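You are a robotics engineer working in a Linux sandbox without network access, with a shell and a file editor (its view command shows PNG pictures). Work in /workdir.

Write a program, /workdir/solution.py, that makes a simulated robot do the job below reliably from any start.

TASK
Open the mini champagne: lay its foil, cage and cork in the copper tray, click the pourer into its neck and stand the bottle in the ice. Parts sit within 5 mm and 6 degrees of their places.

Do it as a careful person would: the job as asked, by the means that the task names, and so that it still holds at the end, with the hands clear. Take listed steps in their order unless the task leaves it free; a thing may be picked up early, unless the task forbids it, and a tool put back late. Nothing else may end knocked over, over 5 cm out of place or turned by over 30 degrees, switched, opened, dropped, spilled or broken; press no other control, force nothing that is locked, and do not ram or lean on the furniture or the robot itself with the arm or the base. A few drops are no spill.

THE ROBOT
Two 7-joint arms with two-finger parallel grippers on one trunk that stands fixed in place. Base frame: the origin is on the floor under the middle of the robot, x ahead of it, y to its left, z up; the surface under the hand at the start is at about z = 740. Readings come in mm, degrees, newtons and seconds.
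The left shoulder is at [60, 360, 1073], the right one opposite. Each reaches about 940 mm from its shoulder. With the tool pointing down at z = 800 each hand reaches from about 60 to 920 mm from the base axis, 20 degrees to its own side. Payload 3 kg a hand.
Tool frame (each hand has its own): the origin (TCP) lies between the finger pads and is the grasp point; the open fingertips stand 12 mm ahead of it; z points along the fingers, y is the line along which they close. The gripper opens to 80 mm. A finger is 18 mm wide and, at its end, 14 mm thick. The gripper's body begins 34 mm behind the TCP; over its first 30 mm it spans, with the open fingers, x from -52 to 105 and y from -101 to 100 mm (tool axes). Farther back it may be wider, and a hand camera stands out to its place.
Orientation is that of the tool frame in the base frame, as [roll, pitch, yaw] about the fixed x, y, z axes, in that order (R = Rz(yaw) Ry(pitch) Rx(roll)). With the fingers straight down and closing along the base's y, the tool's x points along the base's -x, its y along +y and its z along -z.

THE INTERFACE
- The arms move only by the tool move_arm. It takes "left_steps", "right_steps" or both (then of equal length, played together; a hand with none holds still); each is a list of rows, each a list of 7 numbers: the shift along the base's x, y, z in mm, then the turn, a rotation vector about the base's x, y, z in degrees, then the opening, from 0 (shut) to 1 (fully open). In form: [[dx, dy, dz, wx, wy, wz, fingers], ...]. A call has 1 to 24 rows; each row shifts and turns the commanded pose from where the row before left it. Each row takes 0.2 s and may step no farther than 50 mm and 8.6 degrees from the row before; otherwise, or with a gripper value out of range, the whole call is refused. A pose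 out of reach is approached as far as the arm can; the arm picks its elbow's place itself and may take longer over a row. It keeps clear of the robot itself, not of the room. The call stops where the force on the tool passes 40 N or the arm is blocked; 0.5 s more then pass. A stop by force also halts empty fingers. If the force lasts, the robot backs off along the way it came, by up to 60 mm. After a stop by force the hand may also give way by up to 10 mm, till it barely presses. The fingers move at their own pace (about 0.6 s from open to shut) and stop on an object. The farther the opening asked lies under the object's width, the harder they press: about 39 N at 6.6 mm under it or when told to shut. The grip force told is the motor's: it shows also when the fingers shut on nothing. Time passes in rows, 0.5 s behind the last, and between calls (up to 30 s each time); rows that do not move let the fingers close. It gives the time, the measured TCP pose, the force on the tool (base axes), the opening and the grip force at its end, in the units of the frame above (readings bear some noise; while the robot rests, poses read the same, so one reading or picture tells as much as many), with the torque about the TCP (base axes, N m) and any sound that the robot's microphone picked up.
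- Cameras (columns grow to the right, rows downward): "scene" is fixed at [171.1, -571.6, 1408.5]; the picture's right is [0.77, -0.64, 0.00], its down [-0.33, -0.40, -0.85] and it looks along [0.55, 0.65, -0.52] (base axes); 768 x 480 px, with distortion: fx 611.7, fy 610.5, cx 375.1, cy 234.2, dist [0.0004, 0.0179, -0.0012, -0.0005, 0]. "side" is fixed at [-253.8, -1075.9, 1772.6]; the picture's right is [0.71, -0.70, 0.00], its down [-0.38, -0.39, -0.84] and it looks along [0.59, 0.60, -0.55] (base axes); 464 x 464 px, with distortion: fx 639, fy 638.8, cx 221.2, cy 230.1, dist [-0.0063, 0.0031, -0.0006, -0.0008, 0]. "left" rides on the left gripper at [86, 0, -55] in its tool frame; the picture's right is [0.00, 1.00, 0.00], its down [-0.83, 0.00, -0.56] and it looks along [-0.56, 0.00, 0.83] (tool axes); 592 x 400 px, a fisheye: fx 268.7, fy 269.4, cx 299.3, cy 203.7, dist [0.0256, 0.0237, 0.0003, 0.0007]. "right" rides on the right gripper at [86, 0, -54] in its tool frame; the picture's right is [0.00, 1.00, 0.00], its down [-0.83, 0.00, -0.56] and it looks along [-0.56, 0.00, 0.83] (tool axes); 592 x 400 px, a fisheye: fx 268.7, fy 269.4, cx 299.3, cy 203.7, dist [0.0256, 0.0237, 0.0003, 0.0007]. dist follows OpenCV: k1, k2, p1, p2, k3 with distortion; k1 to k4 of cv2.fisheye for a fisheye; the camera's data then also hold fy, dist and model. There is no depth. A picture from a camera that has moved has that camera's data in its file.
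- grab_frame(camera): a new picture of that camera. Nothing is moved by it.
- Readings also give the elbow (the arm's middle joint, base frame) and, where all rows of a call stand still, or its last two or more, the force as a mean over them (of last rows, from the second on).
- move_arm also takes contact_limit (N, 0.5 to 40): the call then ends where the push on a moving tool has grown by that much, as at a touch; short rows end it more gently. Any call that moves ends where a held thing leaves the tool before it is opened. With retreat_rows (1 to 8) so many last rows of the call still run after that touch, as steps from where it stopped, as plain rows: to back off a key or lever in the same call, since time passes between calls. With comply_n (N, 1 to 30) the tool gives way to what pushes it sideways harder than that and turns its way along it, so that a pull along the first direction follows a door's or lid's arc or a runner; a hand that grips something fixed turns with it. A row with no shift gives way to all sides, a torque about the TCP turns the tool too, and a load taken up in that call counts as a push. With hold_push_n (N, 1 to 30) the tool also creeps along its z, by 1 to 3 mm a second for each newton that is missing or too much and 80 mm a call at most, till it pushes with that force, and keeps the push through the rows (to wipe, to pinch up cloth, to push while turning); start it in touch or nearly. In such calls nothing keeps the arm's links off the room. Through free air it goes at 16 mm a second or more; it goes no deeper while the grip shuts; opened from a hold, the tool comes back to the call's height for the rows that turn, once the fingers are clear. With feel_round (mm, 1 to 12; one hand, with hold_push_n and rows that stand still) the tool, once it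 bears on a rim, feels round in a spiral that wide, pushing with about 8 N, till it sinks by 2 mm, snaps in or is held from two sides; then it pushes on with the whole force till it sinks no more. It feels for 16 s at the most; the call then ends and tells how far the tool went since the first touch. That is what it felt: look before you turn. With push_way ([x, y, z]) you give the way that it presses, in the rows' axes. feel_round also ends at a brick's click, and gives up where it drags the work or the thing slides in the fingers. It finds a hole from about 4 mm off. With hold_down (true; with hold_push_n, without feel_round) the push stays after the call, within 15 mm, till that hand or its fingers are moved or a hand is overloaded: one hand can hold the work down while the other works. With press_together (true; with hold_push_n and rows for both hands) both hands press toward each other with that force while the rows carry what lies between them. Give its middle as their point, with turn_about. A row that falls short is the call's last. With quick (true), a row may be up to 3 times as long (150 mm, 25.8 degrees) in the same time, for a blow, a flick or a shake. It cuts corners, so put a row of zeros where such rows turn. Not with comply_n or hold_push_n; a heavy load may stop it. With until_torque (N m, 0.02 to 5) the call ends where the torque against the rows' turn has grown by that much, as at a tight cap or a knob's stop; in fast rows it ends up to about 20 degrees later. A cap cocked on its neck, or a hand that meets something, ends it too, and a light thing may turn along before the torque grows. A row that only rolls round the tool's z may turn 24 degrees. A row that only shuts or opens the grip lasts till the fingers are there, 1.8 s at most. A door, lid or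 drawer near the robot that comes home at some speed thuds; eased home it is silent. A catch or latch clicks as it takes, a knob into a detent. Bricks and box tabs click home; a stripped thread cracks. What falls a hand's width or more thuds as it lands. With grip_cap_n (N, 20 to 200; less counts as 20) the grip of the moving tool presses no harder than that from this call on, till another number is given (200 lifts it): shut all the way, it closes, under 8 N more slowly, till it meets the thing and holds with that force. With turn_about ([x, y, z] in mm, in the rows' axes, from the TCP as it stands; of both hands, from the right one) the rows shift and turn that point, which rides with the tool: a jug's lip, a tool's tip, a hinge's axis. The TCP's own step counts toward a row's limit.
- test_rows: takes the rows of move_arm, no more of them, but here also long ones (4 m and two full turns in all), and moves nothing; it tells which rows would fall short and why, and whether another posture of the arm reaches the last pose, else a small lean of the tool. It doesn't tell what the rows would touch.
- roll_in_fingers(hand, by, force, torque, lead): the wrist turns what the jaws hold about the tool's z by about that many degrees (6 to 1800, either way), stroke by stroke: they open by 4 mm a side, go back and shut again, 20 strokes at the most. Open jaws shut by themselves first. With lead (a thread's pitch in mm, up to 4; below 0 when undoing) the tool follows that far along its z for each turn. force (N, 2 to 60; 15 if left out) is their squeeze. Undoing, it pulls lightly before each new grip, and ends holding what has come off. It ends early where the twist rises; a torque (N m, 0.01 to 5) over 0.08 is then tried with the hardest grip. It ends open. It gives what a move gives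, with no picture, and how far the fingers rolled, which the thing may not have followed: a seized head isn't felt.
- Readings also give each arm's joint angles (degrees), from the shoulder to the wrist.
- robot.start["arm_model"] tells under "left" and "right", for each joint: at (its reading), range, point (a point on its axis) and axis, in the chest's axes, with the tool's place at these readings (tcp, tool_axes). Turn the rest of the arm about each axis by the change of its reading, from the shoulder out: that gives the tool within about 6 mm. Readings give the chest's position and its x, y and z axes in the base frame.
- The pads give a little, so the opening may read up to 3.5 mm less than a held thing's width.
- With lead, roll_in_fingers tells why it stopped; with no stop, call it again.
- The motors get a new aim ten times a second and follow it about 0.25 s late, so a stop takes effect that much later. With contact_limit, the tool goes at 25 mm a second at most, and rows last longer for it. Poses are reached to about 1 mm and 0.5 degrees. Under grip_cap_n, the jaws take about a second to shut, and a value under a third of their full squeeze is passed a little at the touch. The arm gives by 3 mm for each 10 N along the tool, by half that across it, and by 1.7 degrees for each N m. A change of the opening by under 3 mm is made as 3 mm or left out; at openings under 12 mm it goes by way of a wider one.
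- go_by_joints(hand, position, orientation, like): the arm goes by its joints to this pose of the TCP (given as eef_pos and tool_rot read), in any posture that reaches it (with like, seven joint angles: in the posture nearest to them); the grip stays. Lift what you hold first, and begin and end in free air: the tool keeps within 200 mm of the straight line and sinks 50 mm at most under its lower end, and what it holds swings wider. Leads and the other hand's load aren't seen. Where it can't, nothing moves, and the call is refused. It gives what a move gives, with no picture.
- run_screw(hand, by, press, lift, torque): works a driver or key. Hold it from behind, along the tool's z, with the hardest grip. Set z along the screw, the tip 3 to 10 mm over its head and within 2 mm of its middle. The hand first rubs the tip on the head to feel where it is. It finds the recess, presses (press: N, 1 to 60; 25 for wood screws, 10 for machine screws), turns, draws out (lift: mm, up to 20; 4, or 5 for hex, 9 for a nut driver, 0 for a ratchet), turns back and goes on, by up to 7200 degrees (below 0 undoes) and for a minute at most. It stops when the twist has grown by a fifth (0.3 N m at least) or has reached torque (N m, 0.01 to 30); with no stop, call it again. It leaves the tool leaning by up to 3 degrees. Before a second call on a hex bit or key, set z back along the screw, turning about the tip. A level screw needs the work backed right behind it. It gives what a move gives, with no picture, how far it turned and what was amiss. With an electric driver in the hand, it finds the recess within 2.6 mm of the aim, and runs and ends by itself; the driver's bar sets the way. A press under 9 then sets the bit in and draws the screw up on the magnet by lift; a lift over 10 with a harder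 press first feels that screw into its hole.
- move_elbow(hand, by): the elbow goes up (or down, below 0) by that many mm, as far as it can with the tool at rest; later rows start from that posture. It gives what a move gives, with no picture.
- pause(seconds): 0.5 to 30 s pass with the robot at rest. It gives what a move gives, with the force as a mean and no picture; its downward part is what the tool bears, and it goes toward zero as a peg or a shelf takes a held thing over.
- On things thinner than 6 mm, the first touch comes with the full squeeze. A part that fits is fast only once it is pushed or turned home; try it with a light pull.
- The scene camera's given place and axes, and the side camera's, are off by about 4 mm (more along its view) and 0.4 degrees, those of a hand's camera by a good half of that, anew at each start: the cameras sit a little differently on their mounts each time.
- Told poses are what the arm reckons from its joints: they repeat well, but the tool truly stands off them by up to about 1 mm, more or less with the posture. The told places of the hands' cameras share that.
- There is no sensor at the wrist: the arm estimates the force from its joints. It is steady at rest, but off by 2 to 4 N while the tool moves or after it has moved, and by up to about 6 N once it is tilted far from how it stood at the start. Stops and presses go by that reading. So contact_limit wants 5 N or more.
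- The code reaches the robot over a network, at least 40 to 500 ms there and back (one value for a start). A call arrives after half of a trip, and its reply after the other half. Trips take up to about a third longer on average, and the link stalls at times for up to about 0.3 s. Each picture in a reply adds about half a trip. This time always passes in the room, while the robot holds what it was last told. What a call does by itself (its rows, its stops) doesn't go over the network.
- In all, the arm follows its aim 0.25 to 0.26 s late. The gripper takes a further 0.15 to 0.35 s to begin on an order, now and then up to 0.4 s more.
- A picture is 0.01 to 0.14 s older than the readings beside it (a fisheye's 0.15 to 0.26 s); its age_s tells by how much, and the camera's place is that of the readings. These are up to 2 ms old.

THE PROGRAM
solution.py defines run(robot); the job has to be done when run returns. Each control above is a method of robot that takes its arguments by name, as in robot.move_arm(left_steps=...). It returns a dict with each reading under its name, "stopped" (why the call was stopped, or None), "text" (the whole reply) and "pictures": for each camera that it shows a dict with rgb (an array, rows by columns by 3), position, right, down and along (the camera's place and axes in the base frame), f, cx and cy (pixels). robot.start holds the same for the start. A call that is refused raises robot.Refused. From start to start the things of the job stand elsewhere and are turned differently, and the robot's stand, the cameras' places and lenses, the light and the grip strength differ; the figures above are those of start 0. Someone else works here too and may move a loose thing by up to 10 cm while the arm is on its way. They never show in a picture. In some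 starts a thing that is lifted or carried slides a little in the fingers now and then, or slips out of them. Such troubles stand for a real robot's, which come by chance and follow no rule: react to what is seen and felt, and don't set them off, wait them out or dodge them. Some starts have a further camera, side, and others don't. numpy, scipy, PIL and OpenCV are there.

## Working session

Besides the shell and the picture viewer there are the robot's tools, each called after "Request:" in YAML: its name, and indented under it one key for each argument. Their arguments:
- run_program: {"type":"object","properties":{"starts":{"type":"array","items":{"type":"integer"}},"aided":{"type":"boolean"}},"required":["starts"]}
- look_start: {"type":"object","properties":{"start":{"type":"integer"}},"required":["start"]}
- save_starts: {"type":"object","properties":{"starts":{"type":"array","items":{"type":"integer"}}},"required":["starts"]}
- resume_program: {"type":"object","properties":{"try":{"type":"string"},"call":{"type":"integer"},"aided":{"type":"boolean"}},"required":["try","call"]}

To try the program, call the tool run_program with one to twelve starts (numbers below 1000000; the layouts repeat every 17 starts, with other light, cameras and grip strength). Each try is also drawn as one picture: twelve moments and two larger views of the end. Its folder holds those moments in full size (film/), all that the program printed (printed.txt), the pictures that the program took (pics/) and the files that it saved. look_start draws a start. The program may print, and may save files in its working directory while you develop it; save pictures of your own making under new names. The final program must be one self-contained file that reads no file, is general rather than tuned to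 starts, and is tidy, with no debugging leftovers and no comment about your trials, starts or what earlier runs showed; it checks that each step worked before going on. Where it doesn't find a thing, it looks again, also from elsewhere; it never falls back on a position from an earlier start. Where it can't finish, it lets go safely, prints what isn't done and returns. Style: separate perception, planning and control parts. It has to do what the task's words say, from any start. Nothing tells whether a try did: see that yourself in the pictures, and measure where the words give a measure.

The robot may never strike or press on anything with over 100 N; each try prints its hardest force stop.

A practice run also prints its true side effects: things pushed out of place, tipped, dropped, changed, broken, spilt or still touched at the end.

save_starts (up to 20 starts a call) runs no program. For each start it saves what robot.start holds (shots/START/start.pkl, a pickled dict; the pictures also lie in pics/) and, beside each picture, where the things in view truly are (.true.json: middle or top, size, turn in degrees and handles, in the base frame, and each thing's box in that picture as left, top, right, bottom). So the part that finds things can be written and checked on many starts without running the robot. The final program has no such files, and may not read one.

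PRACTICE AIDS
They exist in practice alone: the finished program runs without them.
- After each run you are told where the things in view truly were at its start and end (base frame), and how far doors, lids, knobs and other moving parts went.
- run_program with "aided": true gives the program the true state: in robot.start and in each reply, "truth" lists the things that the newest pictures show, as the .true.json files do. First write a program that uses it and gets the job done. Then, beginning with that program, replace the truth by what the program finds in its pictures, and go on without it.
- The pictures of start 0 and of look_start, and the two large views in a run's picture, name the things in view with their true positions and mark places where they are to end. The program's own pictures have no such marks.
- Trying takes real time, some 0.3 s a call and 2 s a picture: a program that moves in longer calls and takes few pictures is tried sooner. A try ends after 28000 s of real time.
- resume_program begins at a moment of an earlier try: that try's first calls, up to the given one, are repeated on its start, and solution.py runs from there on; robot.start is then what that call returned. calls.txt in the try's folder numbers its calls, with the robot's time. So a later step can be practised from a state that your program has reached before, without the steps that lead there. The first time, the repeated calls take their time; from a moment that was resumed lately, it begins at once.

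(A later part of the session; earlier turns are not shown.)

```bash
cd /workdir && cat src/f_job.py
```

```text
# ======================================================================================
# The job
# ======================================================================================

MOST_MOVES = 10     # for one thing, with all regrips and second tries
WELL_PLACED, STILL_PLACED, IN_THE_WELL = 3.2, 4.2, 12.0     # the well in the ice centres the bottle by itself
SURVEY_POINTS = np.array([(x, y, TABLE) for x, y in ((650, 0), (400, -50), (650, -300), (650, 220), (850, -100), (400, -330), (400, 200))])
SIDESTEPS = 130 * towards(np.arange(0.0, 360.0, 45.0))
PARKED = Pose((540, -390, 1080), hand_frame(35, 0))


def persevere(step, tries=3):
    """Runs a step, again after a setback."""
    for _ in range(tries - 1):
        try:
            return step()
        except Setback as setback:
            print(f'Trying again, since {setback}.')
    return step()


class Job:
    """The left hand holds the bottle; the right hand fetches and places everything."""

    def __init__(self, robot):
        self.rig, self.scene = Rig(robot), Scene()
        self.left, self.right = Hand(self.rig, 'left'), Hand(self.rig, 'right')
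        self.slips = Counter()

    def steps(self):
        return [('find the bottle, the pourer and the tray', self.survey),
                ('bring the tray within reach', self.draw_tray_near),
                ('take hold of the bottle', self.hold_bottle),
                ('lay the foil in the tray', lambda: self.lay(FOIL)),
                ('lay the cage in the tray', lambda: self.lay(CAGE)),
                ('lay the cork in the tray', lambda: self.lay(CORK)),
                ('click the pourer into the neck', self.fit_pourer),
                ('see that the parts are still in place', self.review_parts),
                ('stand the bottle in the ice', self.chill_bottle),
                ('see that the pourer still holds', self.secure_pourer),
                ('check the finished tray', self.review_parts),
                ('move the hands clear', self.park)]

    # Getting about

    def other(self, hand):
        return self.right if hand is self.left else self.left

    def planner(self, hand, *without):
        return Planner(hand.arm, self.scene.solids(*without) + self.other(hand).solids(), self.scene.poses)

    def spots(self, hand, thing):
        return staging_spots(self.scene, thing, hand.tool.at if hand.load else self.scene.pose(thing).at,
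                             hand.arm.shoulder, self.planner(hand, thing).solids)

    def travel(self, hand, posture):
        try:
            for leg in self.planner(hand).journey(hand.joints, posture, hand.opening):
                if isinstance(leg, list):
                    hand.move(leg)
                else:
                    hand.swing(leg)
        except (NoWay, Setback) as trouble:
            hand.arm.shunned.append(posture)
            raise Setback(trouble) from trouble

    def park(self):
        self.travel(self.right, self.right.arm.solve(PARKED[None])[0][0])

    def withdraw(self, hand):
        """Takes an empty hand as far from where it is as a plain move can."""
        paths = [path for path, _ in self.planner(hand).ways_out(hand.joints, hand.opening) if path]
        hand.move(max(paths, key=lambda path: np.linalg.norm(path[-1].at - hand.tool.at), default=[]))

    # Looking

    def look(self, hand):
        return hand.look().behind(self.other(hand).solids() + (hand.load.solids(hand.tool) if hand.load else []))

    def spot(self, thing, view):
        """Whether the view shows the thing, at its known place or anywhere else."""
        return (thing in self.scene.poses and self.scene.confirm(thing, view)) or self.scene.find(thing, [view])

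    def search(self, thing, focus=None, fronts=UP[None]):
        """Looks for a thing from one place after another, first round where it was last seen. Returns the view that shows it."""
        nearby = [(self.scene.poses[thing].at + 40 * UP if focus is None else focus, 300, fronts)] * 3 if thing in self.scene.poses else []
        eyes = []
        for target, distance, fronts in nearby + [(point, 450, UP[None]) for point in SURVEY_POINTS]:
            try:
                self.travel(self.right, self.planner(self.right).lookout(target, distance, eyes, fronts))
            except (NoWay, Setback):
                continue
            view = self.look(self.right)
            eyes.append(view.eye)
            found = self.spot(thing, view)
            if TRAY in self.scene.poses:
                self.scene.map_table(view)
            if found:
                return view
        raise NoWay(f'the {thing.name} is nowhere to be seen')

    def locate(self, thing, view):
        if not self.spot(thing, view):
            self.search(thing)

    def read_label(self):
        """Looks squarely at an edge of the bottle's label, which tells how the bottle and its cage are turned."""
        for _ in range(3):
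            if not self.scene.label_is_clear():
                self.search(BOTTLE, fronts=towards(self.scene.pose(BOTTLE).yaw + np.array(LABEL_EDGES)))

    def survey(self):
        for hand in (self.left, self.right):
            hand.calibrate()
        views = [self.look(self.left), self.look(self.right)]
        self.park()
        views.append(self.look(self.right))
        for thing in (TRAY, LEAFLET, STAND, BOTTLE):
            if not self.scene.find(thing, views):
                self.search(thing)
        for view in views:
            self.scene.map_table(view)

    # Picking and placing

    def approach(self, hand, thing, plan):
        """Brings the hand before a thing, and returns the transfer that `plan` makes for where it is seen from there."""
        for _ in range(4):
            transfer, expected = plan(), self.scene.pose(thing)
            if transfer is None:
                raise NoWay(f'there is no way to take the {thing.name}')
            hand.open(transfer.load.grip.opening)
            self.travel(hand, transfer.posture)
            self.locate(self.scene.whole(thing), self.look(hand))
            pick = self.scene.pose(thing) @ transfer.load.held.inverse()
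            if self.scene.pose(thing).near(expected, 5, 8) and hand.tool.near(backed(pick, transfer.load.grip.standoff), 25, 12):
                return replace(transfer, pick=pick)
        raise Setback(f'the {thing.name} is not where it was seen before')

    def pick_up(self, hand, thing, transfer):
        load, grip = replace(transfer.load, base=self.scene.bases.get(thing)), transfer.load.grip
        waiting = backed(transfer.pick, grip.standoff)
        hand.settle(waiting)
        if hand.feel_to(transfer.pick):
            hand.move_to(waiting, 12)
            raise Setback(f'the fingers met something on their way to the {thing.name}')
        width = width_across(load.shape, load.held.inverse().at[2])
        if load.base or not grip.light:
            hand.set_fingers(0, grip_cap_n=grip.squeezes[min(self.slips[thing], len(grip.squeezes) - 1)])
        else:
            hand.grip_lightly(width)
        there = hand.holding and fits_between(width, hand.width)
        if there and not self.pull_off(hand, load, width):
            self.slips[thing] += 1
            hand.open(grip.opening)
            hand.back_off(grip.standoff)
            raise Setback(f'the {thing.name} did not come along with the fingers')
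        hand.load = load
        self.scene.take(thing)
        if not there:
            hand.set_fingers(grip.opening)
            raise Setback(f'the {thing.name} is not between the fingers')

    def pull_off(self, hand, load, width):
        """Lifts a thing off its seat. One that would be crushed is let drop back once it is loose, and is taken again lightly."""
        pick = hand.tool
        if load.base and load.grip.light:
            if not hand.loosen():
                return False
            hand.set_fingers(load.grip.opening)
            hand.move_to(pick, 5)
            hand.grip_lightly(width)
        return hand.lift(pick.shifted(load.grip.lift * UP))

    def watch(self, hand, thing):
        """Looks at a thing past the load: from where the hand is, or else from a little aside."""
        start, view = hand.tool, self.look(hand)
        steps = sorted(SIDESTEPS, key=lambda step: -self.scene.share_shown(thing, view, step))
        missed = False
        for path in chain([[]], islice(self.planner(hand).sidesteps(hand.joints, start, hand.load, steps), 3)):
            if path:
                hand.move(path)
                view = self.look(hand)
                hand.move_to(start)
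            if self.scene.in_sight(thing, view):
                if self.spot(thing, view):
                    return
                missed = True
        if missed:
            raise Setback(f'the {thing.name} is not to be seen')

    def check_load(self, hand):
        """Feels how the load sits in the fingers. A cage may also have rolled in them, which its wires show."""
        if not hand.holding:
            raise Setback(f'the {hand.load.shape.name} has slipped out of the fingers')
        hand.load = load = hand.load.slid(hand.width)
        if load.shape is CAGE:
            twist = cage_twist(hand.tool @ load.held, hand.look())
            hand.load = replace(load, held=load.held @ Pose(axes=about(UP, twist)))

    def carry(self, hand, goal):
        """Brings the load to above its goal, and returns the tool's pose for letting it go."""
        for _ in range(4):
            place, path = self.planner(hand).delivery(hand.joints, hand.tool, hand.load, goal)
            hand.move(path)
            if goal.anchor:
                self.watch(hand, goal.anchor)
            self.check_load(hand)
            release = self.scene.poses.get(goal.anchor, Pose()) @ place @ hand.load.held.inverse()
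            if hand.tool.near(release.shifted(goal.rise * UP), 6, 3.5):
                hand.settle(release.shifted(goal.rise * UP))
                return release
        raise Setback(f'the {hand.load.shape.name} does not come to rest above its place')

    def let_go(self, hand, thing):
        load = hand.load
        self.scene.put(thing, self.scene.settled(load.shape, hand.tool @ load.held))
        hand.open(load.grip.opening)
        hand.back_off(load.grip.standoff)

    def put_down(self, hand, thing, release):
        hand.set_down(release)
        self.let_go(hand, thing)
        self.locate(thing, self.look(hand))

    def recover(self, hand, thing):
        """After a setback: lifts a load that is still held clear, or looks for one that is lost."""
        if hand.holding:
            hand.feel_to(hand.tool.shifted(15 * UP))
        elif hand.load:
            base = hand.load.base
            self.let_go(hand, thing)
            try:
                self.locate(thing, self.look(hand))
            except NoWay:
                if not base:
                    raise
                self.scene.seat(thing, base)    # it may have fallen back; the next grip will tell

    def handle(self, hand, thing, goals, plan, finish):
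        """Takes a thing to its goal, with regrips and second tries, until `finish` reports that it is in place."""
        hops = 0
        for _ in range(MOST_MOVES):
            try:
                if not hand.load:
                    goal = goals(hops)
                    transfer = self.approach(hand, thing, lambda: plan(goal))
                    aim = transfer.goal
                    self.pick_up(hand, thing, transfer)
                try:
                    release = self.carry(hand, aim)
                except NoWay:
                    aim = rest_goal(hand.load.shape, self.spots(hand, thing))
                    release = self.carry(hand, aim)
                hops += 1
                if aim is not goal:
                    self.put_down(hand, thing, release)
                elif finish(release):
                    return
            except Setback as setback:
                print(f'Trying again, since {setback}.')
                self.recover(hand, thing)
        raise NoWay(f'the {thing.name} does not get to its place')

    def fetch(self, thing, goals, finish):
        def plan(goal):
            if thing in (CAGE, BOTTLE) and self.scene.whole(thing) is BOTTLE:
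                self.read_label()
            return plan_transfer(self.planner(self.right, thing), self.scene.shape(thing), self.scene.pose(thing),
                                 GRIPS[thing], goal, self.spots(self.right, thing))

        self.handle(self.right, thing, goals, plan, finish)

    def slide_tray(self, transfer, place):
        """Slides the tray over the table by its bucket."""
        hand, held = self.right, transfer.load.held
        hand.settle(backed(transfer.pick, 40))
        if not hand.feel_to(transfer.pick):
            hand.set_fingers(0, grip_cap_n=WALL_GRIP.squeezes[0])
        if hand.holding:
            hand.follow(sweep(hand.tool, place @ held.inverse(), shift=4, angle=2))
            self.scene.put(TRAY, self.scene.settled(TRAY, hand.tool @ held))
        hand.open(WALL_GRIP.opening)
        hand.back_off(WALL_GRIP.standoff)
        self.locate(TRAY, self.look(hand))

    # The steps

    def draw_tray_near(self):
        hand, scene = self.right, self.scene
        place = tray_in_reach(scene, hand.arm)
        for _ in range(4):
            expected = scene.pose(TRAY)
            if place is None or expected.near(place, 4, 3):
                break
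            transfer = self.approach(hand, TRAY, lambda: self.planner(hand, TRAY).tow(scene.pose(TRAY), place))
            if scene.pose(TRAY).near(expected, 12, 6):
                self.slide_tray(transfer, place)
            else:
                place = tray_in_reach(scene, hand.arm)
        self.park()

    def hold_bottle(self):
        hand = self.left

        def plan(goal):
            return self.planner(hand, BOTTLE).transfer(self.scene.shape(BOTTLE), self.scene.pose(BOTTLE), BODY_GRIP, goal)

        def finish(release):
            if hand.set_down(release) > 3:      # it has slid or tipped in the fingers
                self.let_go(hand, BOTTLE)
                return False
            for opening in (hand.width + 6, 0):     # lets it settle flat on the table
                hand.set_fingers(opening)
            self.check_load(hand)
            self.scene.put(BOTTLE, self.scene.settled(BOTTLE, hand.tool @ hand.load.held))
            return True

        self.handle(hand, BOTTLE, lambda _: work_goal(self.scene, self.right.arm.shoulder), plan, finish)

    def lay(self, thing):
        def finish(release):
            self.put_down(self.right, thing, release)
            return self.scene.misplacement(thing) < (IN_THE_WELL if thing is BOTTLE else WELL_PLACED)

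        self.fetch(thing, lambda hops: tray_goal(thing, keep_yaw=thing in (CAGE, BOTTLE) and hops < 4), finish)

    def fit_pourer(self):
        def finish(release):
            short = self.right.lower(release.shifted(2 * UP))
            if short > SLIDE or (short > 12 and not self.right.feel_round()):
                raise Setback('the pourer did not find the neck')
            if not self.right.press_home():
                raise Setback('the pourer did not click')
            self.let_go(self.right, POURER)
            self.scene.seat(POURER, BOTTLE)
            return True

        self.fetch(POURER, lambda _: NECK_GOAL, finish)

    def secure_pourer(self):
        if self.rig.sounds.rfind('pop') > self.rig.sounds.rfind('snap'):
            self.fit_pourer()

    def review_parts(self):
        for _ in range(3):
            view = self.search(TRAY, (self.scene.pose(TRAY) @ IN_TRAY[FOIL]).at)
            for part in PARTS:
                if self.scene.in_sight(part, view):
                    self.locate(part, view)
                else:
                    self.search(part)
            astray = [part for part in PARTS if self.scene.misplacement(part) > STILL_PLACED]
            for part in astray:
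                self.lay(part)
            if not astray:
                return

    def chill_bottle(self):
        if self.left.load:
            self.let_go(self.left, BOTTLE)
            self.withdraw(self.left)
        self.lay(BOTTLE)

    def give_up(self):
        """Stands whatever is held on the table, and moves the hands clear."""
        for hand in (self.right, self.left):
            with suppress(NoWay, Setback):
                if hand.holding and hand is self.right:
                    hand.set_down(self.carry(hand, rest_goal(hand.load.shape, self.spots(hand, hand.load.shape))))
            with suppress(NoWay, Setback):
                if hand.holding:
                    hand.feel_to(hand.tool.shifted(UP * (TABLE - hand.tool.at[2])), 2)
                    grip = hand.load.grip
                    hand.open(grip.opening)
                    hand.back_off(grip.standoff)
                self.withdraw(hand)


def run(robot):
    job = Job(robot)
    steps = job.steps()
    for index, (_, step) in enumerate(steps):
        try:
            persevere(step)
        except (NoWay, Setback) as trouble:
            job.give_up()
            print(f'Stopped, since {trouble}. Not done: {"; ".join(name for name, _ in steps[index:])}.')
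            return
    print('The job is done.')
```

```bash
cd /workdir && sed -n 1,340p src/d_plan.py
```

```text
# ======================================================================================
# Planning
# ======================================================================================

LEAST_GAP = 2.5         # between the hand and anything that it is not to touch
ROOMY_GAP = 14.0        # more room than this gains nothing
SWING_GAP = 30.0        # while the arm swings by its joints
WRIST_BERTH = 113.0     # the robot keeps a wrist's centre this far from the balls that cover the other arm
FAR = 35.0              # distances are not worked out beyond this
SLIDE = 20.0            # a load may slide down in the fingers by this much, and then touches early
HOVER = SLIDE + 5       # so it is carried at least this high
ROW_SHIFT, ROW_TURN = 35.0, 7.0
TRAY_SHIFT, TRAY_TURN = 42.0, 23.0      # by which the tray may be slid; it then still counts as in its place
SPINS = Pose(axes=about(UP, HEADINGS))

# No camera watches the room beside the robot, so the arms stay out of it. There is least room on
# the left, where the elbow is therefore carried inside its shoulder.
SIDES = [box((160, 375, 1360), (1500, 1500, 2500)), box((140, 425, 900), (400, 1500, 1360)),
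         box((-900, 525, 0), (1500, 1500, 2500)), box((-900, -1500, 0), (1500, -780, 2500))]
ELBOW_SWING = {'left': 0.4, 'right': 0.0}     # sine of its angle off the vertical


class NoWay(Exception):
    """No motion was found that is in reach and clear of everything."""


class Arm:
    """Kinematics of one arm, for stacks of joint angles."""

    def __init__(self, start, side):
        model = start['arm_model'][side]
        chest = Pose(start['chest position'], np.array(start['chest axes']).T)
        self.side = side
        self.zero = np.array(model['at'])
        self.low, self.high = np.array(model['range']).T
        self.points = chest.place(np.array(model['point']))
        self.axes = unit(np.array(model['axis']) @ chest.axes.T)
        self.tool = chest @ Pose(model['tcp'], Rotation.from_matrix(np.array(model['tool_axes']).T).as_matrix())
        self.shoulder = self.points[0]
        self.column = drum(122, TABLE, self.shoulder[2] + 70).moved(Pose(self.shoulder * (1, 1, 0)))
        self.inward = -np.sign(self.shoulder[1])
        self.cross = np.cross(np.eye(3), self.axes[:, None])
        self.swing = ELBOW_SWING[side]
        self.shunned = []   # postures at which the arm was stopped, or to which it would not go

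    def forward(self, joints):
        """The tool's pose, and a point and the axis of each joint."""
        angle = np.radians(joints - self.zero)[..., None, None]
        spins = np.eye(3) + np.sin(angle) * self.cross + (1 - np.cos(angle)) * (self.cross @ self.cross)
        shifts = self.points - (spins @ self.points[..., None])[..., 0]
        rot, at = np.eye(3), np.zeros(3)
        points, axes = [], []
        for i in range(7):
            at, rot = at + (rot @ shifts[..., i, :, None])[..., 0], rot @ spins[..., i, :, :]
            points.append(at + rot @ self.points[i])
            axes.append(rot @ self.axes[i])
        return Pose(at, rot) @ self.tool, np.stack(points, -2), np.stack(axes, -2)

    def approach(self, joints, goal, rounds, swing=None):
        """Joint angles that put the tool at `goal`, and by how far they miss it."""
        for _ in range(rounds):
            tool, points, axes = self.forward(joints)
            miss = np.concatenate([goal.at - tool.at, 3.5 * turn_of(goal.axes @ np.swapaxes(tool.axes, -1, -2))], -1)
            slopes = np.concatenate([np.cross(axes, tool.at[..., None, :] - points), 200 * axes], -1)
            inverse = slopes @ np.linalg.inv(np.swapaxes(slopes, -1, -2) @ slopes + 30 * np.eye(6))
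            step = (inverse @ miss[..., None])[..., 0]
            if swing is not None:
                elbow, wrist = points[..., 3, :] - self.shoulder, unit(points[..., 5, :] - self.shoulder)
                inward = self.inward * unit(np.cross(UP, wrist))
                pull = np.sum(np.cross(axes, elbow[..., None, :]) * inward[..., None, :], -1) * (np.arange(7) < 3)
                pull = pull - (inverse @ (np.swapaxes(slopes, -1, -2) @ pull[..., None]))[..., 0]
                lack = swing * np.linalg.norm(np.cross(elbow, wrist), axis=-1) - np.sum(elbow * inward, -1)
                step = step + pull * (lack / (np.sum(pull * pull, -1) + 5000))[..., None]
            step = np.degrees(step)
            joints = joints + step * 20 / np.maximum(np.abs(step).max(-1, keepdims=True), 20)
            joints = np.clip(joints, self.low, self.high)
        return joints, np.linalg.norm(miss, axis=-1)

    def near(self, joints, goal):
        """The posture for a goal that is nearest to the given one, with the elbow in its usual place."""
        return self.approach(self.approach(joints, goal, 22, self.swing)[0], goal, 4)[0]

    def solve(self, goals):
        """A natural posture for each goal, and its strain (infinite if out of reach)."""
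        joints = np.tile([70 * self.swing, 35, -70 * self.swing, 100, 0, 60, 0], (len(goals), 1))
        now = self.forward(joints[0])[0]
        swing = wrap(bearing(goals.at - 200 * goals.z - self.shoulder) - bearing(now.at - self.shoulder))
        joints[:, 0] += swing * self.axes[0, 2]
        now, _, axes = self.forward(joints)
        middle = (self.low[6] + self.high[6]) / 2
        roll = np.sum(turn_of(goals.axes @ np.swapaxes(now.axes, -1, -2)) * axes[:, 6], -1)
        joints[:, 6] = middle + 0.8 * wrap(roll - middle)
        joints, miss = self.approach(self.near(joints, goals), goals, 1)
        return joints, np.where(miss < 1, self.strain(joints), np.inf)

    def track(self, joints, path):
        """The postures that rows along `path` lead to, and the worst strain among them."""
        postures, worst = [], 0.0
        for goal in path:
            reached, miss = self.approach(joints, goal, 4)
            worst = max(worst, self.strain(reached))
            if miss > 1.5 or np.abs(reached - joints).max() > 25 or worst == np.inf:
                return None, np.inf
            postures.append(joints := reached)
        return np.array(postures), worst

    def strain(self, joints):
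        """Zero for an easy posture; grows near the joints' ends, at full stretch and near shunned postures."""
        low, high = self.low.copy(), self.high.copy()
        low[3], high[5] = 28.0, 150.0
        room = np.minimum(joints - low, high - joints)
        doubt = sum(2 * ramp(np.abs(joints - posture).max(-1), 30, 5) for posture in self.shunned)
        return np.where(room.min(-1) < 7, np.inf, np.sum(np.maximum(1 - room / 28, 0) ** 2, -1) + doubt)

    def links(self, joints):
        """Balls that cover the arm from the elbow to the wrist: centres and radii."""
        tool, points, axes = self.forward(joints)
        elbow, wrist, along, across = points[..., 3, :], points[..., 5, :], axes[..., 4, :], axes[..., 5, :]
        back = along * np.sign(np.sum(along * (elbow - wrist), -1, keepdims=True))
        balls = [(elbow + 58 * axes[..., 3, :], 60), (elbow - 58 * axes[..., 3, :], 60),
                 (points[..., 2, :] * 0.8 + self.shoulder * 0.2, 65), (wrist + 300 * back, 65), (wrist + 215 * back, 62),
                 (wrist + 150 * back - 70 * across, 45), (wrist + 80 * back - 80 * across, 45),
                 (wrist - 70 * across, 60), (wrist, 58), (tool.at - 215 * tool.z, 52)]
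        return np.stack([centre for centre, _ in balls], -2), np.array([radius for _, radius in balls], float)

    def solids(self, joints, width):
        balls = [ball(*pair) for pair in zip(*self.links(joints))]
        return hand_solids(self.forward(joints)[0], width) + balls + [self.column]


def clearance(solids, tools, skin, floor=TABLE - 1.5):
    """The least distance from the solids and the table to points that ride with each of the tool poses."""
    points = tools.place(skin)
    low, high = points.min(1), points.max(1)
    least = np.minimum(low[:, 2] - floor, FAR)
    for solid in solids:
        bottom, top = solid.bounds()
        near = (np.maximum(low - top, bottom - high).max(1) < least) & (least > 0)
        if near.any():
            least[near] = np.minimum(least[near], solid.distance(points[near]).min(1))
    return least


BODY_SKIN = np.concatenate([solid.skin(9 if solid.bounds()[1][2] > -60 else 15) for solid in HAND_BODY])
BODY_SKIN = BODY_SKIN[np.min([solid.distance(BODY_SKIN) for solid in HAND_BODY], axis=0) > -0.5]
FINGER_ROOM = 5.0       # fingers need less room than the rest: they work next to things


@cache
def finger_skin(width):
    return np.concatenate([solid.skin(9) for solid in fingers(width)])


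def hand_gap(solids, tools, width):
    """How much room the hand has at each of these poses."""
    if len(tools) > 200:
        return np.concatenate([hand_gap(solids, tools[i:i + 200], width) for i in range(0, len(tools), 200)])
    finger_gap = clearance(solids, tools, finger_skin(width))
    return np.minimum(clearance(solids, tools, BODY_SKIN), finger_gap + FINGER_ROOM * (finger_gap >= LEAST_GAP))


def crowding(gap):
    return np.where(gap < LEAST_GAP, np.inf, 2 * np.maximum(1 - gap / ROOMY_GAP, 0) ** 2)


def sweep(a, b, long_way=False, shift=ROW_SHIFT, angle=ROW_TURN):
    """Poses from a to b that turn about the vertical and tilt about the closing line."""
    spin = wrap(bearing(b.axes[:, 1]) - bearing(a.axes[:, 1]))
    spin -= 360 * np.sign(spin) * long_way
    rest = turn_of((about(UP, spin) @ a.axes).T @ b.axes)
    rows = max(np.linalg.norm(b.at - a.at) / shift, (abs(spin) + np.linalg.norm(rest)) / angle)
    if rows < 1e-4:
        return []
    share = np.linspace(0, 1, int(np.ceil(rows)) + 1)[1:]
    return list(Pose(a.at + np.outer(share, b.at - a.at), about(UP, share * spin) @ a.axes @ turn(np.outer(share, rest))))


def at_least(pose, height):
    return pose.shifted(UP * max(height - pose.at[2], 0))


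def backed(tool, by):
    return tool.shifted(-by * tool.z)


@dataclass(frozen=True)
class Grip:
    """How a thing is taken and carried."""
    spots: tuple        # height on its axis and offset of the TCP towards the hand, the best first
    opening: float
    squeezes: tuple     # the next is used when the fingers have slid off
    lift: float         # how far it is raised before it is carried off
    standoff: float = 50.0
    tilts: tuple = tuple(np.arange(-180, 180, 7.5))
    spin_costs: tuple = (0.0,) * len(HEADINGS)      # for each of SPINS about the thing's axis
    light: bool = False     # the thing is squeezed only to loosen it, and is then carried in a light grip

    @cache
    def holds(self, shape):
        """The poses that the thing may have in the tool's frame, and the cost of each."""
        poses, costs = [], []
        for rank, (height, offset) in enumerate(self.spots):
            for tilt in self.tilts:
                grasp = Pose((-offset * np.sign(tilt), 0, height), hand_frame(0, tilt))[None]
                pads = grasp.place(finger_skin(width_across(shape, height)))[0]
                fits = np.min(level_distance(pads, 0) - np.interp(pads[:, 2], shape.heights, shape.radii, 0, 0)) > -1
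                gap = clearance(shape.solids, grasp, BODY_SKIN, -np.inf)[0]
                if fits and gap > LEAST_GAP and (20 < abs(tilt) < 160 or not offset):
                    poses.append(grasp.inverse())
                    costs.append(0.1 * rank + crowding(2 * gap) / 4)
        return join(poses), np.array(costs)


def width_across(shape, height):
    return 2 * shape.radius_at(height + np.linspace(-7, 7, 8)).max()


def fits_between(width, reading):
    """Whether fingers with this reading may be holding something of this width."""
    return -4.5 < reading - width < 2.5


GENTLE, FIRM = (20, 26, 32, 200), (200,)
OFF_THE_WIRES = tuple(np.interp(np.abs(HEADINGS % 90 - 45), (5, 15, 25, 35), (8, 3, 0.2, 0)))     # a wire digs into a pad and sticks
GRIPS = {FOIL: Grip(((33, 0), (28, 0)), 54, GENTLE, 64, light=True),
         CAGE: Grip(((29, 0), (29, 4)), 47, FIRM, 56, spin_costs=OFF_THE_WIRES),
         CORK: Grip(((32, 0), (32, 4), (28, 0), (2, 0), (2, 9), (-3, 0)), 42, FIRM, 42),
         POURER: Grip(((38, 0), (28, 3)), 43, FIRM, 46),
         BOTTLE: Grip(((166, 0),), 54, FIRM, HOVER, standoff=70)}
BODY_GRIP = Grip(((83, 1),), FULL_OPENING, FIRM, HOVER, standoff=75, tilts=(-90,))
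WALL_GRIP = Grip(((80, 46),), 52, FIRM, 0, standoff=110, tilts=(-30, -15, 0, 15, 30))     # across the bucket's wall and the ice


@dataclass
class Load:
    """A thing in the hand."""
    shape: Round
    held: Pose      # in the tool's frame
    grip: Grip
    base: Round = None      # what it was taken off

    def gap(self, solids, tools):
        heights = np.linspace(0, self.shape.length, 3 + int(self.shape.length // 12))
        rings = np.concatenate([RING[::5] * self.shape.radius_at(h) + UP * h for h in heights])
        sunk = join([tools, tools.shifted(-SLIDE / 2 * UP)])
        return clearance(solids, sunk, self.held.place(rings), floor=TABLE - ROOMY_GAP)

    def solids(self, tool):
        return [solid.moved(tool @ self.held) for solid in self.shape.solids]

    def slid(self, width):
        """The load as it must have slid along its axis for the fingers to be this far apart."""
        gripped = self.held.inverse().at[2]
        fitting = [h for h in (gripped, *np.arange(self.shape.length)) if fits_between(width_across(self.shape, h), width)]
        height = min(fitting, key=lambda h: abs(h - gripped), default=gripped)
        return replace(self, held=self.held @ Pose(UP * (gripped - height)))


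@dataclass(eq=False)
class Goal:
    """The poses at which a thing may be put, in the frame of the thing `anchor` (or of the robot)."""
    places: Pose
    costs: np.ndarray   # for each place, and for each of SPINS by which the thing is turned off it
    rise: float         # from how far above it the thing is lowered
    anchor: object = None
    leans: tuple = ()   # ways in which it may be let go leaning: angles across and along the closing line


@dataclass
class Transfer:
    """How a thing is taken for the way to a goal."""
    load: Load
    goal: Goal
    pick: Pose
    posture: np.ndarray     # of the arm as it waits and looks before the pick
    cost: float


def travel(first, last):
    """The cost of going from one posture to another; a wrist that has to flip over makes it dear."""
    return np.sum(((last - first) / (300, 300, 300, 300, 150, 300, 280)) ** 2, -1)


def leant(tools, shape, places, lean):
    """Tool poses that tip a standing thing over the edge of its lower end."""
    along = unit(tools.axes[..., 1] * (1, 1, 0))
    way = unit(lean[0] * np.cross(along, UP) + lean[1] * along)
    end = 0 if places.flat().z[0, 2] > 0 else -1
    pivot = places.at + places.z * shape.heights[end] + shape.radii[end] * way
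    return Pose(pivot, turn(np.cross(UP, way) * np.hypot(*lean))) @ tools.shifted(-pivot)


class Planner:
    """Finds motions for one arm among the given solids."""

    def __init__(self, arm, solids, frames=None):
        self.arm, self.solids, self.frames = arm, solids + [arm.column], frames or {}

    def places(self, goal):
        return self.frames.get(goal.anchor, Pose()) @ goal.places

    def arm_gap(self, postures):
        centres, radii = self.arm.links(postures)
        gaps = [centres[..., 2] - TABLE] + [solid.distance(centres) for solid in self.solids]
        wrist_gaps = [solid.distance(centres[..., -2, :]) - WRIST_BERTH for solid in self.solids if solid.pad]
        return np.min([(np.min(gaps, axis=0) - radii).min(-1), *wrist_gaps], axis=0)

    def outreach(self, postures):
        """How deep the arm reaches into the room at the robot's sides."""
        centres, radii = self.arm.links(postures)
        return np.max([radii - side.distance(centres) for side in SIDES], axis=(0, -1))

    def rate(self, tools, width):
        """The cost of each tool pose, and a posture for it."""
        cost, postures = np.full(len(tools), np.inf), np.zeros((len(tools), 7))
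        free = np.linalg.norm(backed(tools, 207).at - self.arm.shoulder, axis=1) < 820
        if free.any():
            cost[free] = crowding(hand_gap(self.solids, tools[free], width))
        free = np.isfinite(cost)
        if free.any():
            postures[free], strain = self.arm.solve(tools[free])
            cost[free] += strain + crowding(self.arm_gap(postures[free]) / 2)
            cost[free] += crowding(LEAST_GAP - self.outreach(postures[free]) / 4)
        return cost, postures

    def follow(self, joints, path, width, load=None, spare=0.0):
        """The cost of a path from this posture, and the posture at its end."""
        if not path:
            return 0.0, joints
        postures, cost = self.arm.track(joints, path)
        if postures is None:
            return np.inf, None
        tools = join(path)
        gap = min(hand_gap(self.solids, tools, width).min(), self.arm_gap(postures).min() / 2)
        if load:
            gap = min(gap, load.gap(self.solids, tools).min())
        if self.outreach(postures).max() > max(self.outreach(joints), 0):
            return np.inf, None
        return cost + crowding(gap - spare), postures[-1]
```

```bash
cd /workdir && sed -n 340,680p src/d_plan.py
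```

```text
    def route(self, joints, start, goal, width, load=None):
        """The lowest good way through the air: its cost, its poses and the posture at its end."""
        best = np.inf, None, None
        spin = wrap(bearing(goal.axes[:, 1]) - bearing(start.axes[:, 1]))
        low, high = sorted((start.at[2], goal.at[2]))
        for long_way in (False, True)[:1 + (abs(spin) > 50)]:
            for height in (low, (low + high) / 2, high, high + 40, high + 100, high + 170):
                a, b = at_least(start, height), at_least(goal, height)
                path = sweep(start, a) + sweep(a, b, long_way) + sweep(b, goal)
                cost, posture = self.follow(joints, path, width, load, spare=1.5)
                cost += (height - low) / 400 + long_way * 0.3
                if cost < best[0]:
                    best = cost, path, posture
                if best[0] < (height - low) / 400 + 0.5:
                    return best
        return best

    def swing_clear(self, joints, goal, width):
        """Whether the arm can go straight by its joints from one posture to the other."""
        if self.arm.strain(goal) >= 2:
            return False
        postures = np.linspace(joints, goal, 3 + int(np.abs(goal - joints).max() / 4))
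        tools, outreach = self.arm.forward(postures)[0], self.outreach(postures)
        straight = np.linspace(tools.at[0], tools.at[-1], len(postures))
        return (np.linalg.norm(tools.at - straight, axis=1).max() < 170 and tools.at[:, 2].min() > straight[:, 2].min() - 35
                and outreach.max() < max(outreach[0] + 1, 0)
                and self.arm_gap(postures).min() > SWING_GAP and hand_gap(self.solids, tools, width).min() > SWING_GAP)

    def swings(self, first, last, width, choices):
        """Postures by which the arm can swing from one posture to the other, or None; so many stops between are tried."""
        if self.swing_clear(first, last, width):
            return [last]
        chance = np.random.default_rng(0)
        stops = first + chance.uniform(-0.1, 1.1, (1500, 1)) * (last - first) + chance.normal(0, (30, 15, 8, 15, 20, 15, 15), (1500, 7))
        stops += chance.normal(0, 25, (1500, 1)) * (1, 0, -1, 0, 0, 0, 0)
        stops = stops[np.isfinite(self.arm.strain(stops)) & (self.outreach(stops) < max(self.outreach(first), 0))]
        stops = stops[np.argsort(np.linalg.norm(stops - first, axis=1) + np.linalg.norm(stops - last, axis=1))]
        early, late = [], []
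        for stop in stops[:choices]:
            leaves, arrives = self.swing_clear(first, stop, width), self.swing_clear(stop, last, width)
            if leaves and arrives:
                return [stop, last]
            for a, b in [(stop, b) for b in late[:8] if leaves] + [(a, stop) for a in early[:8] if arrives]:
                if self.swing_clear(a, b, width):
                    return [a, b, last]
            early += [stop] * int(leaves)
            late += [stop] * int(arrives)

    def ways_out(self, joints, width):
        """Paths from this posture into free air, each with the posture at its end."""
        tool = self.arm.forward(joints)[0]
        home = unit((self.arm.shoulder - tool.at) * (1, 1, 0))
        for height, back in ((220, 0), (280, 0), (280, 70), (160, 0), (340, 70), (220, 100), (340, 150), (280, -70), (0, 0)):
            high = at_least(tool, TABLE + height)
            end = high.shifted(back * home)
            if hand_gap(self.solids, end[None], width)[0] > SWING_GAP:
                for path in (sweep(tool, high) + sweep(high, end), sweep(tool, end)):
                    cost, posture = self.follow(joints, path, width)
                    if cost < np.inf and self.arm_gap(posture) > SWING_GAP:
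                        yield path, posture
                        break

    def journey(self, joints, posture, width):
        """How an empty hand gets into a posture: legs that are lists of poses, or postures to swing to."""
        if self.arm.swing and joints[1] < 1:
            # The elbow is behind the shoulder; it comes over the top while the arm is turned inward.
            stops = [np.array([*arm, 0, 70, joints[6]]) for arm in ((-15, -20, 78, 128), (77, 3, -5, 124))]
            if all(self.swing_clear(a, b, width) for a, b in zip([joints] + stops, stops)):
                return stops + self.journey(stops[-1], posture, width)
        start, goal = self.arm.forward(joints)[0], self.arm.forward(posture)[0]
        cost, path, reached = self.route(joints, start, goal, width)
        if cost < 2.5 and np.abs(reached - posture).max() < 20:
            return [path]
        pairs = list(product(*[islice(self.ways_out(end, width), 3) for end in (joints, posture)]))
        for choices in (0, 500):
            for (leaving, first), (arriving, last) in pairs[::4] if choices else pairs:
                if stops := self.swings(first, last, width, choices):
                    return [leaving, *stops, arriving[-2::-1] + [goal]]
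        if path is None:
            raise NoWay(f'the {self.arm.side} arm has no clear way')
        return [path]

    def stations(self, tools, width):
        """Costs and postures for tool poses by thing, by spin about the thing's axis and by hold.

        Where the thing lies on its side, only the spins with a level closing line count.
        """
        slant = np.abs(tools.axes[..., 2, 1])
        level = (slant < slant.min(1, keepdims=True) + 0.02) & (tools.z[..., 2] < 0.05)
        costs, postures = np.full(level.shape, np.inf), np.zeros(level.shape + (7,))
        costs[level], postures[level] = self.rate(tools[level], width)
        costs += 0.5 * (1 + tools.z[..., 2])
        if self.arm.side == 'left':     # it comes from its own side and leaves the middle to the right arm
            costs += 3 * (1 - tools.z @ towards(-55))
        return costs, postures

    def pickings(self, things, held, grip):
        tools = things[:, None, None] @ SPINS[:, None] @ held.inverse()
        costs, postures = self.stations(tools, grip.opening)
        return tools, costs + np.array(grip.spin_costs)[:, None], postures

    def placings(self, shape, held, goal, width):
        """Tool poses, costs and postures at a goal, by place and lean, by spin and by hold; and the place of each."""
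        places = self.places(goal)[:, None, None]
        level = places @ SPINS[:, None] @ held.inverse()
        variants = [level] + [leant(level, shape, places, lean) for lean in goal.leans]
        tools = Pose(np.concatenate([v.at for v in variants]), np.concatenate([v.axes for v in variants]))
        leaning = np.repeat([0] + [0.2 + np.hypot(*lean) / 14 for lean in goal.leans], len(places))
        foot = (CAMERA.inverse() @ held).at - goal.rise * (tools.axes @ CAMERA.axes)[..., 2, :]
        unseen = angle_between(unit(foot), UP) > 42
        costs, postures = self.stations(tools, width)
        return tools, costs + leaning[:, None, None] + 1.5 * unseen, postures, np.tile(np.arange(len(places)), len(variants))

    def onward(self, shape, grip, things, goal):
        """For each pose of a thing and each of SPINS: the cost of bringing it from there to the goal."""
        held, hold_costs = grip.holds(shape)
        picking = self.pickings(things, held, grip)[1]
        usable, count = np.isfinite(picking).any((0, 1)), len(HEADINGS)
        if not usable.any():
            return np.full((len(things), count), np.inf)
        _, placing, _, sites = self.placings(shape, held[usable], goal, grip.opening)
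        after = np.array([np.min(placing + np.roll(goal.costs[sites], spin, 1)[..., None], (0, 1)) for spin in range(count)])
        picking = (picking + hold_costs)[..., usable]
        return np.array([np.min(np.roll(picking, -spin, 1) + after, (1, 2)) for spin in range(count)]).T

    def carriage(self, joints, start, place, load, rise):
        """The cost of carrying a load to a place and leaving it there, and the way to above that place."""
        width, above = load.grip.opening, place.shifted(rise * UP)
        cost, path, joints = self.route(joints, start, above, width, load)
        for leg in (sweep(above, place, shift=20), sweep(place, backed(place, load.grip.standoff), shift=20)):
            if cost < np.inf:
                more, joints = self.follow(joints, leg, width)
                cost = max(cost, more)
        return cost, path

    def transfer(self, shape, pose, grip, goal):
        """The best way to take a thing for this goal, or None."""
        held, hold_costs = grip.holds(shape)
        picks, pick_costs, postures = (a[0] for a in self.pickings(pose[None], held, grip))
        for hold in np.flatnonzero(np.isfinite(pick_costs).any(0)):
            shut = finger_skin(width_across(shape, held[hold].inverse().at[2]) - 3)
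            pick_costs[clearance(self.solids, picks[:, hold], shut) < 0, hold] = np.inf
        usable = np.flatnonzero(np.isfinite(pick_costs).any(0))
        if not len(usable):
            return None
        places, place_costs, end_postures, sites = self.placings(shape, held[usable], goal, grip.opening)
        spin, hold = np.nonzero(np.isfinite(pick_costs))
        site, end_spin, end_hold = np.nonzero(np.isfinite(place_costs))
        i, j = np.nonzero(hold[:, None] == usable[end_hold])
        picks, places = picks[spin, hold], places[site, end_spin, end_hold]
        costs = (pick_costs[spin, hold] + hold_costs[hold])[i] + place_costs[site, end_spin, end_hold][j]
        costs += travel(postures[spin, hold][i], end_postures[site, end_spin, end_hold][j])
        costs += goal.costs[sites[site[j]], end_spin[j] - spin[i]]
        best, tried = None, {}
        for k in np.argsort(costs)[:np.isfinite(costs).sum()]:
            if sum(tried.values()) >= 60 or (best and (costs[k] > best.cost - 0.3 or sum(tried.values()) >= 16)):
                break
            ends = ('pick', i[k]), ('place', j[k])
            if any(tried.get(end, 0) >= 2 for end in ends):
                continue
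            tried.update({end: tried.get(end, 0) + 1 for end in ends})
            pick, posture, load = picks[i[k]], postures[spin[i[k]], hold[i[k]]], Load(shape, held[hold[i[k]]], grip)
            lifted = pick.shifted(grip.lift * UP)
            reach_cost, waiting = self.follow(posture, sweep(pick, backed(pick, grip.standoff), shift=17), grip.opening)
            lift_cost, raised = self.follow(posture, sweep(pick, lifted), grip.opening)
            if reach_cost + lift_cost < np.inf:
                cost = costs[k] + max(reach_cost, lift_cost, self.carriage(raised, lifted, places[j[k]], load, goal.rise)[0]) / 2
                if cost < (best.cost if best else np.inf):
                    best = Transfer(replace(load, held=pick.inverse() @ pose), goal, pick, waiting, cost)
        return best

    def delivery(self, joints, tool, load, goal):
        """Where the held thing is to be let go, in the goal's frame, and the way to above there."""
        places, costs, postures, sites = self.placings(load.shape, load.held[None], goal, load.grip.opening)
        places, costs = places.flat(), (costs + goal.costs[sites, :, None] + travel(joints, postures)).ravel()
        best = np.inf, None, None
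        for k in np.argsort(costs)[:min(np.isfinite(costs).sum(), 14)]:
            if costs[k] < best[0] - 0.3:
                cost, path = self.carriage(joints, tool, places[k], load, goal.rise)
                best = min(best, (costs[k] + cost / 2, places[k] @ load.held, path), key=lambda way: way[0])
        if best[0] == np.inf:
            raise NoWay(f'there is no clear way to put down the {load.shape.name}')
        return self.frames.get(goal.anchor, Pose()).inverse() @ best[1], best[2]

    def sidesteps(self, joints, tool, load, steps):
        """The paths for those of the steps that the hand can make with its load."""
        paths = (sweep(tool, tool.shifted(step)) for step in steps)
        return (path for path in paths if self.follow(joints, path, load.grip.opening, load)[0] < np.inf)

    def tow(self, tray, place):
        """The best way to take the tray by its bucket for sliding it to another place, or None."""
        (height, radius), width = WALL_GRIP.spots[0], WALL_GRIP.opening
        headings, tilts, sides = lattice(HEADINGS, WALL_GRIP.tilts, (-90, 90)).T
        grasps = Pose(radius * towards(headings + sides) + (TRAY.bucket_x, 0, height), hand_frame(headings, tilts))
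        grasps = grasps[clearance(TRAY.solids, grasps, BODY_SKIN, -np.inf) > 2 * LEAST_GAP]
        picks, ends = tray @ grasps, place @ grasps
        (costs, postures), (end_costs, _) = self.rate(picks, width), self.rate(ends, width)
        # The fingers pass on little torque, so they should be on the line of the friction under the tray.
        start, end = (pose.place(TRAY.weight_centre[None])[0] for pose in (tray, place))
        arc = TRAY.bearing_radius * np.radians(wrap(place.yaw - tray.yaw))
        lever = (TRAY.bearing_radius * arc + np.cross(start - picks.at, end - start)[:, 2]) / np.hypot(level_distance(start, end), arc)
        costs += end_costs + (lever / 30) ** 2 + 1 + picks.z[:, 2]
        for k in np.argsort(costs)[:min(np.isfinite(costs).sum(), 30)]:
            rise, waiting = self.follow(postures[k], sweep(picks[k], backed(picks[k], WALL_GRIP.standoff)), width)
            slide, _ = self.follow(postures[k], sweep(picks[k], ends[k]) + sweep(ends[k], backed(ends[k], WALL_GRIP.standoff)), width)
            if rise + slide < np.inf:
                return Transfer(Load(TRAY, grasps[k].inverse(), WALL_GRIP), None, picks[k], waiting, costs[k])

    def lookout(self, target, distance, used, fronts):
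        """A posture from which the camera sees the target: from one of `fronts`, and away from the places already used."""
        headings, tilts = lattice(HEADINGS, (25, 10, -10, -35, -60)).T
        axes = hand_frame(headings, tilts) @ CAMERA.axes
        cameras = Pose(target - distance * axes[..., 2], axes)
        costs, postures = self.rate(cameras @ CAMERA.inverse(), FULL_OPENING)
        for solid in self.solids:
            costs += 3 * np.array([solid.entry(camera.at, camera.z) < distance - 30 for camera in cameras])
        for eye in used:
            costs += 2 * ramp(np.linalg.norm(cameras.at - eye, axis=1), distance / 2, 0)
        costs += (angle_between(-cameras.z[:, None], fronts).min(1) / 40) ** 2
        if costs.min() == np.inf:
            raise NoWay('there is no place to look from')
        return postures[costs.argmin()]


def spread_out(costs, count, apart):
    """The indices of the cheapest points of AREA that lie at least `apart` from each other."""
    costs, chosen = costs.copy(), []
    while len(chosen) < count and costs.min() < np.inf:
        chosen.append(costs.argmin())
        costs[level_distance(AREA, AREA[chosen[-1]]) < apart] = np.inf
    return np.array(chosen, int)


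def shortfall(value, wanted, scale):
    return np.maximum((wanted - value) / scale, 0) ** 2


def free_spin(places, costs, rise, anchor=None):
    return Goal(places, np.zeros((len(places), len(HEADINGS))) + np.reshape(costs, (-1, 1)), rise, anchor)


def filling_cost(arm, solids, tray):
    """How hard it is for an arm to put the parts into the tray at this pose; under 1 if it has many good ways for each."""
    planner, total = Planner(arm, solids + [solid.moved(tray) for solid in TRAY.solids], {TRAY: tray}), 0.0
    for part in PARTS:
        held, hold_costs = GRIPS[part].holds(part)
        steep = (IN_TRAY[part] @ held.inverse()).z[:, 2] < -0.6
        costs = planner.placings(part, held[steep], tray_goal(part, False), GRIPS[part].opening)[1] + hold_costs[steep]
        total += 1 / (0.05 + np.exp(-2 * costs).sum())
        planner.solids += [solid.moved(tray @ IN_TRAY[part]) for solid in part.solids]
    return total


def tray_in_reach(scene, arm):
    """Where the tray is to be slid, a little, so that the arm reaches the parts' places; None if it may stay."""
    tray, solids = scene.pose(TRAY), scene.solids(TRAY, BOTTLE, *PARTS)
    best = filling_cost(arm, solids, tray) - 1, None
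    if best[0] < 0:
        return None
    room, rim = scene.room(TRAY).reshape(len(AREA_X), -1), appearance_of(TRAY).track

    def gap(pose):
        cells = np.clip(np.rint((pose.place(rim) - AREA[0])[:, :2] / CELL).astype(int), 0, np.array(room.shape) - 1)
        return room[tuple(cells.T)].min()

    nearer = bearing(arm.shoulder - tray.at)
    for spin in np.linspace(-TRAY_TURN, TRAY_TURN, 5):
        places = (Pose(tray.at + share * TRAY_SHIFT * towards(nearer + aside), about(UP, spin) @ tray.axes)
                  for share in (1, 0.5) for aside in (0, -25, 25, -50, 50))
        for place in islice((place for place in places if gap(place) >= min(gap(tray), 20)), 1):
            cost = filling_cost(arm, solids, place) + 0.4 * abs(spin) / TRAY_TURN
            best = min(best, (cost, place), key=lambda way: way[0])
    return best[1]


def work_goal(scene, shoulder):
    """Where the bottle may be opened: in easy reach of the arm at `shoulder`, and out of that arm's ways."""
    reach = level_distance(AREA, shoulder)
    costs = shortfall(-reach, -690, 60) + shortfall(reach, 520, 60) + level_distance(AREA, scene.pose(BOTTLE).at) / 400
    for site in [scene.pose(POURER).at] + [(scene.pose(TRAY) @ place).at for place in IN_TRAY.values()]:
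        way = (site - shoulder) * (1, 1, 0)
        nearest = shoulder + np.outer(np.clip((AREA - shoulder) @ way / (way @ way), 0, 1), way)
        aside = level_distance(AREA, nearest) * np.sign(np.cross(way, AREA - shoulder)[:, 2])
        costs += shortfall(aside, 180, 60)
    room = scene.room(BOTTLE)
    costs += np.where(room < 45, np.inf, shortfall(room, 70, 30))
    spots = spread_out(costs, 16, 25)
    return free_spin(Pose(AREA[spots]), costs[spots], HOVER)


def staging_spots(scene, thing, near, shoulder, others):
    """Free spots of the table at which a thing may be set down to be taken in another way."""
    reach, room = level_distance(AREA, shoulder), scene.room(thing)
    costs = shortfall(-reach, -640, 60) + shortfall(reach, 500, 60) + level_distance(AREA, near) / 500
    costs += np.where(room < 50, np.inf, shortfall(room, 90, 40)) + shortfall(scene.clutter_distance(), 170, 50)
    costs += shortfall(np.min([solid.distance(AREA + 60 * UP) for solid in others], axis=0), 150, 50)
    in_place = thing is BOTTLE and room[level_distance(AREA, near).argmin()] > 35
    return [near * (1, 1, 0) + TABLE * UP] * int(in_place) + list(AREA[spread_out(costs, 3, 70)])


def rest_goal(shape, spots):
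    """Any way of putting a thing down at these spots."""
    ways = [np.eye(3)[None]] + [HEAD_DOWN[None], about(UP, HEADINGS) @ about(EY, 90)] * (shape.name != BOTTLE.name)
    return free_spin(join([shape.resting(spot, axes, TABLE) for spot in spots for axes in ways]), 0, HOVER)


def tray_goal(thing, keep_yaw):
    costs = np.where(HEADINGS == 0, 0, np.inf if keep_yaw else 0)[None]
    if thing is BOTTLE:
        return Goal(IN_TRAY[thing][None], costs, TRAY.bucket_top - TRAY.well_floor + HOVER, TRAY)
    return Goal(IN_TRAY[thing][None], costs, TRAY.bucket_top + 4, TRAY, tuple((0, lean) for lean in (-6, 6, -12, 12, -18, 18, -23, 23)))


NECK_GOAL = free_spin(Pose(UP * SEATS[POURER, BOTTLE])[None], 0, 42, BOTTLE)


def plan_transfer(planner, shape, pose, grip, goal, spots):
    """The next move that brings a thing towards its goal: directly, or by standing or laying it on the table first."""
    best = planner.transfer(shape, pose, grip, replace(goal, leans=()))
    if goal.leans and (best is None or best.cost > 1.5):
        best = planner.transfer(shape, pose, grip, goal) or best
    if best:
        return replace(best, goal=goal)
    upright = planner.places(goal).axes[0]
    for spot in spots:
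        standing = shape.resting(spot, upright[None], TABLE)
        stand = Goal(standing, planner.onward(shape, grip, standing, goal), HOVER)
        if np.isinf(goal.costs).any():
            stand.costs += (wrap(HEADINGS) / 70) ** 2
        if pose.z @ upright[:, 2] < 0.7:
            stand.leans = tuple((lean, 0) for lean in (-8, 8, -16, 16, -23, 23))
        if best := shape is not POURER and planner.transfer(shape, pose, grip, stand):
            return best
        lying = about(UP, HEADINGS) @ about(EY, 90)
        settled = shape.resting(spot, about(UP, HEADINGS) @ about(EY, shape.tilts[0]), TABLE)
        later = planner.onward(shape, grip, settled, goal if shape is POURER else stand).min(1)
        if best := planner.transfer(shape, pose, grip, free_spin(shape.resting(spot, lying, TABLE), later, HOVER)):
            return best
```

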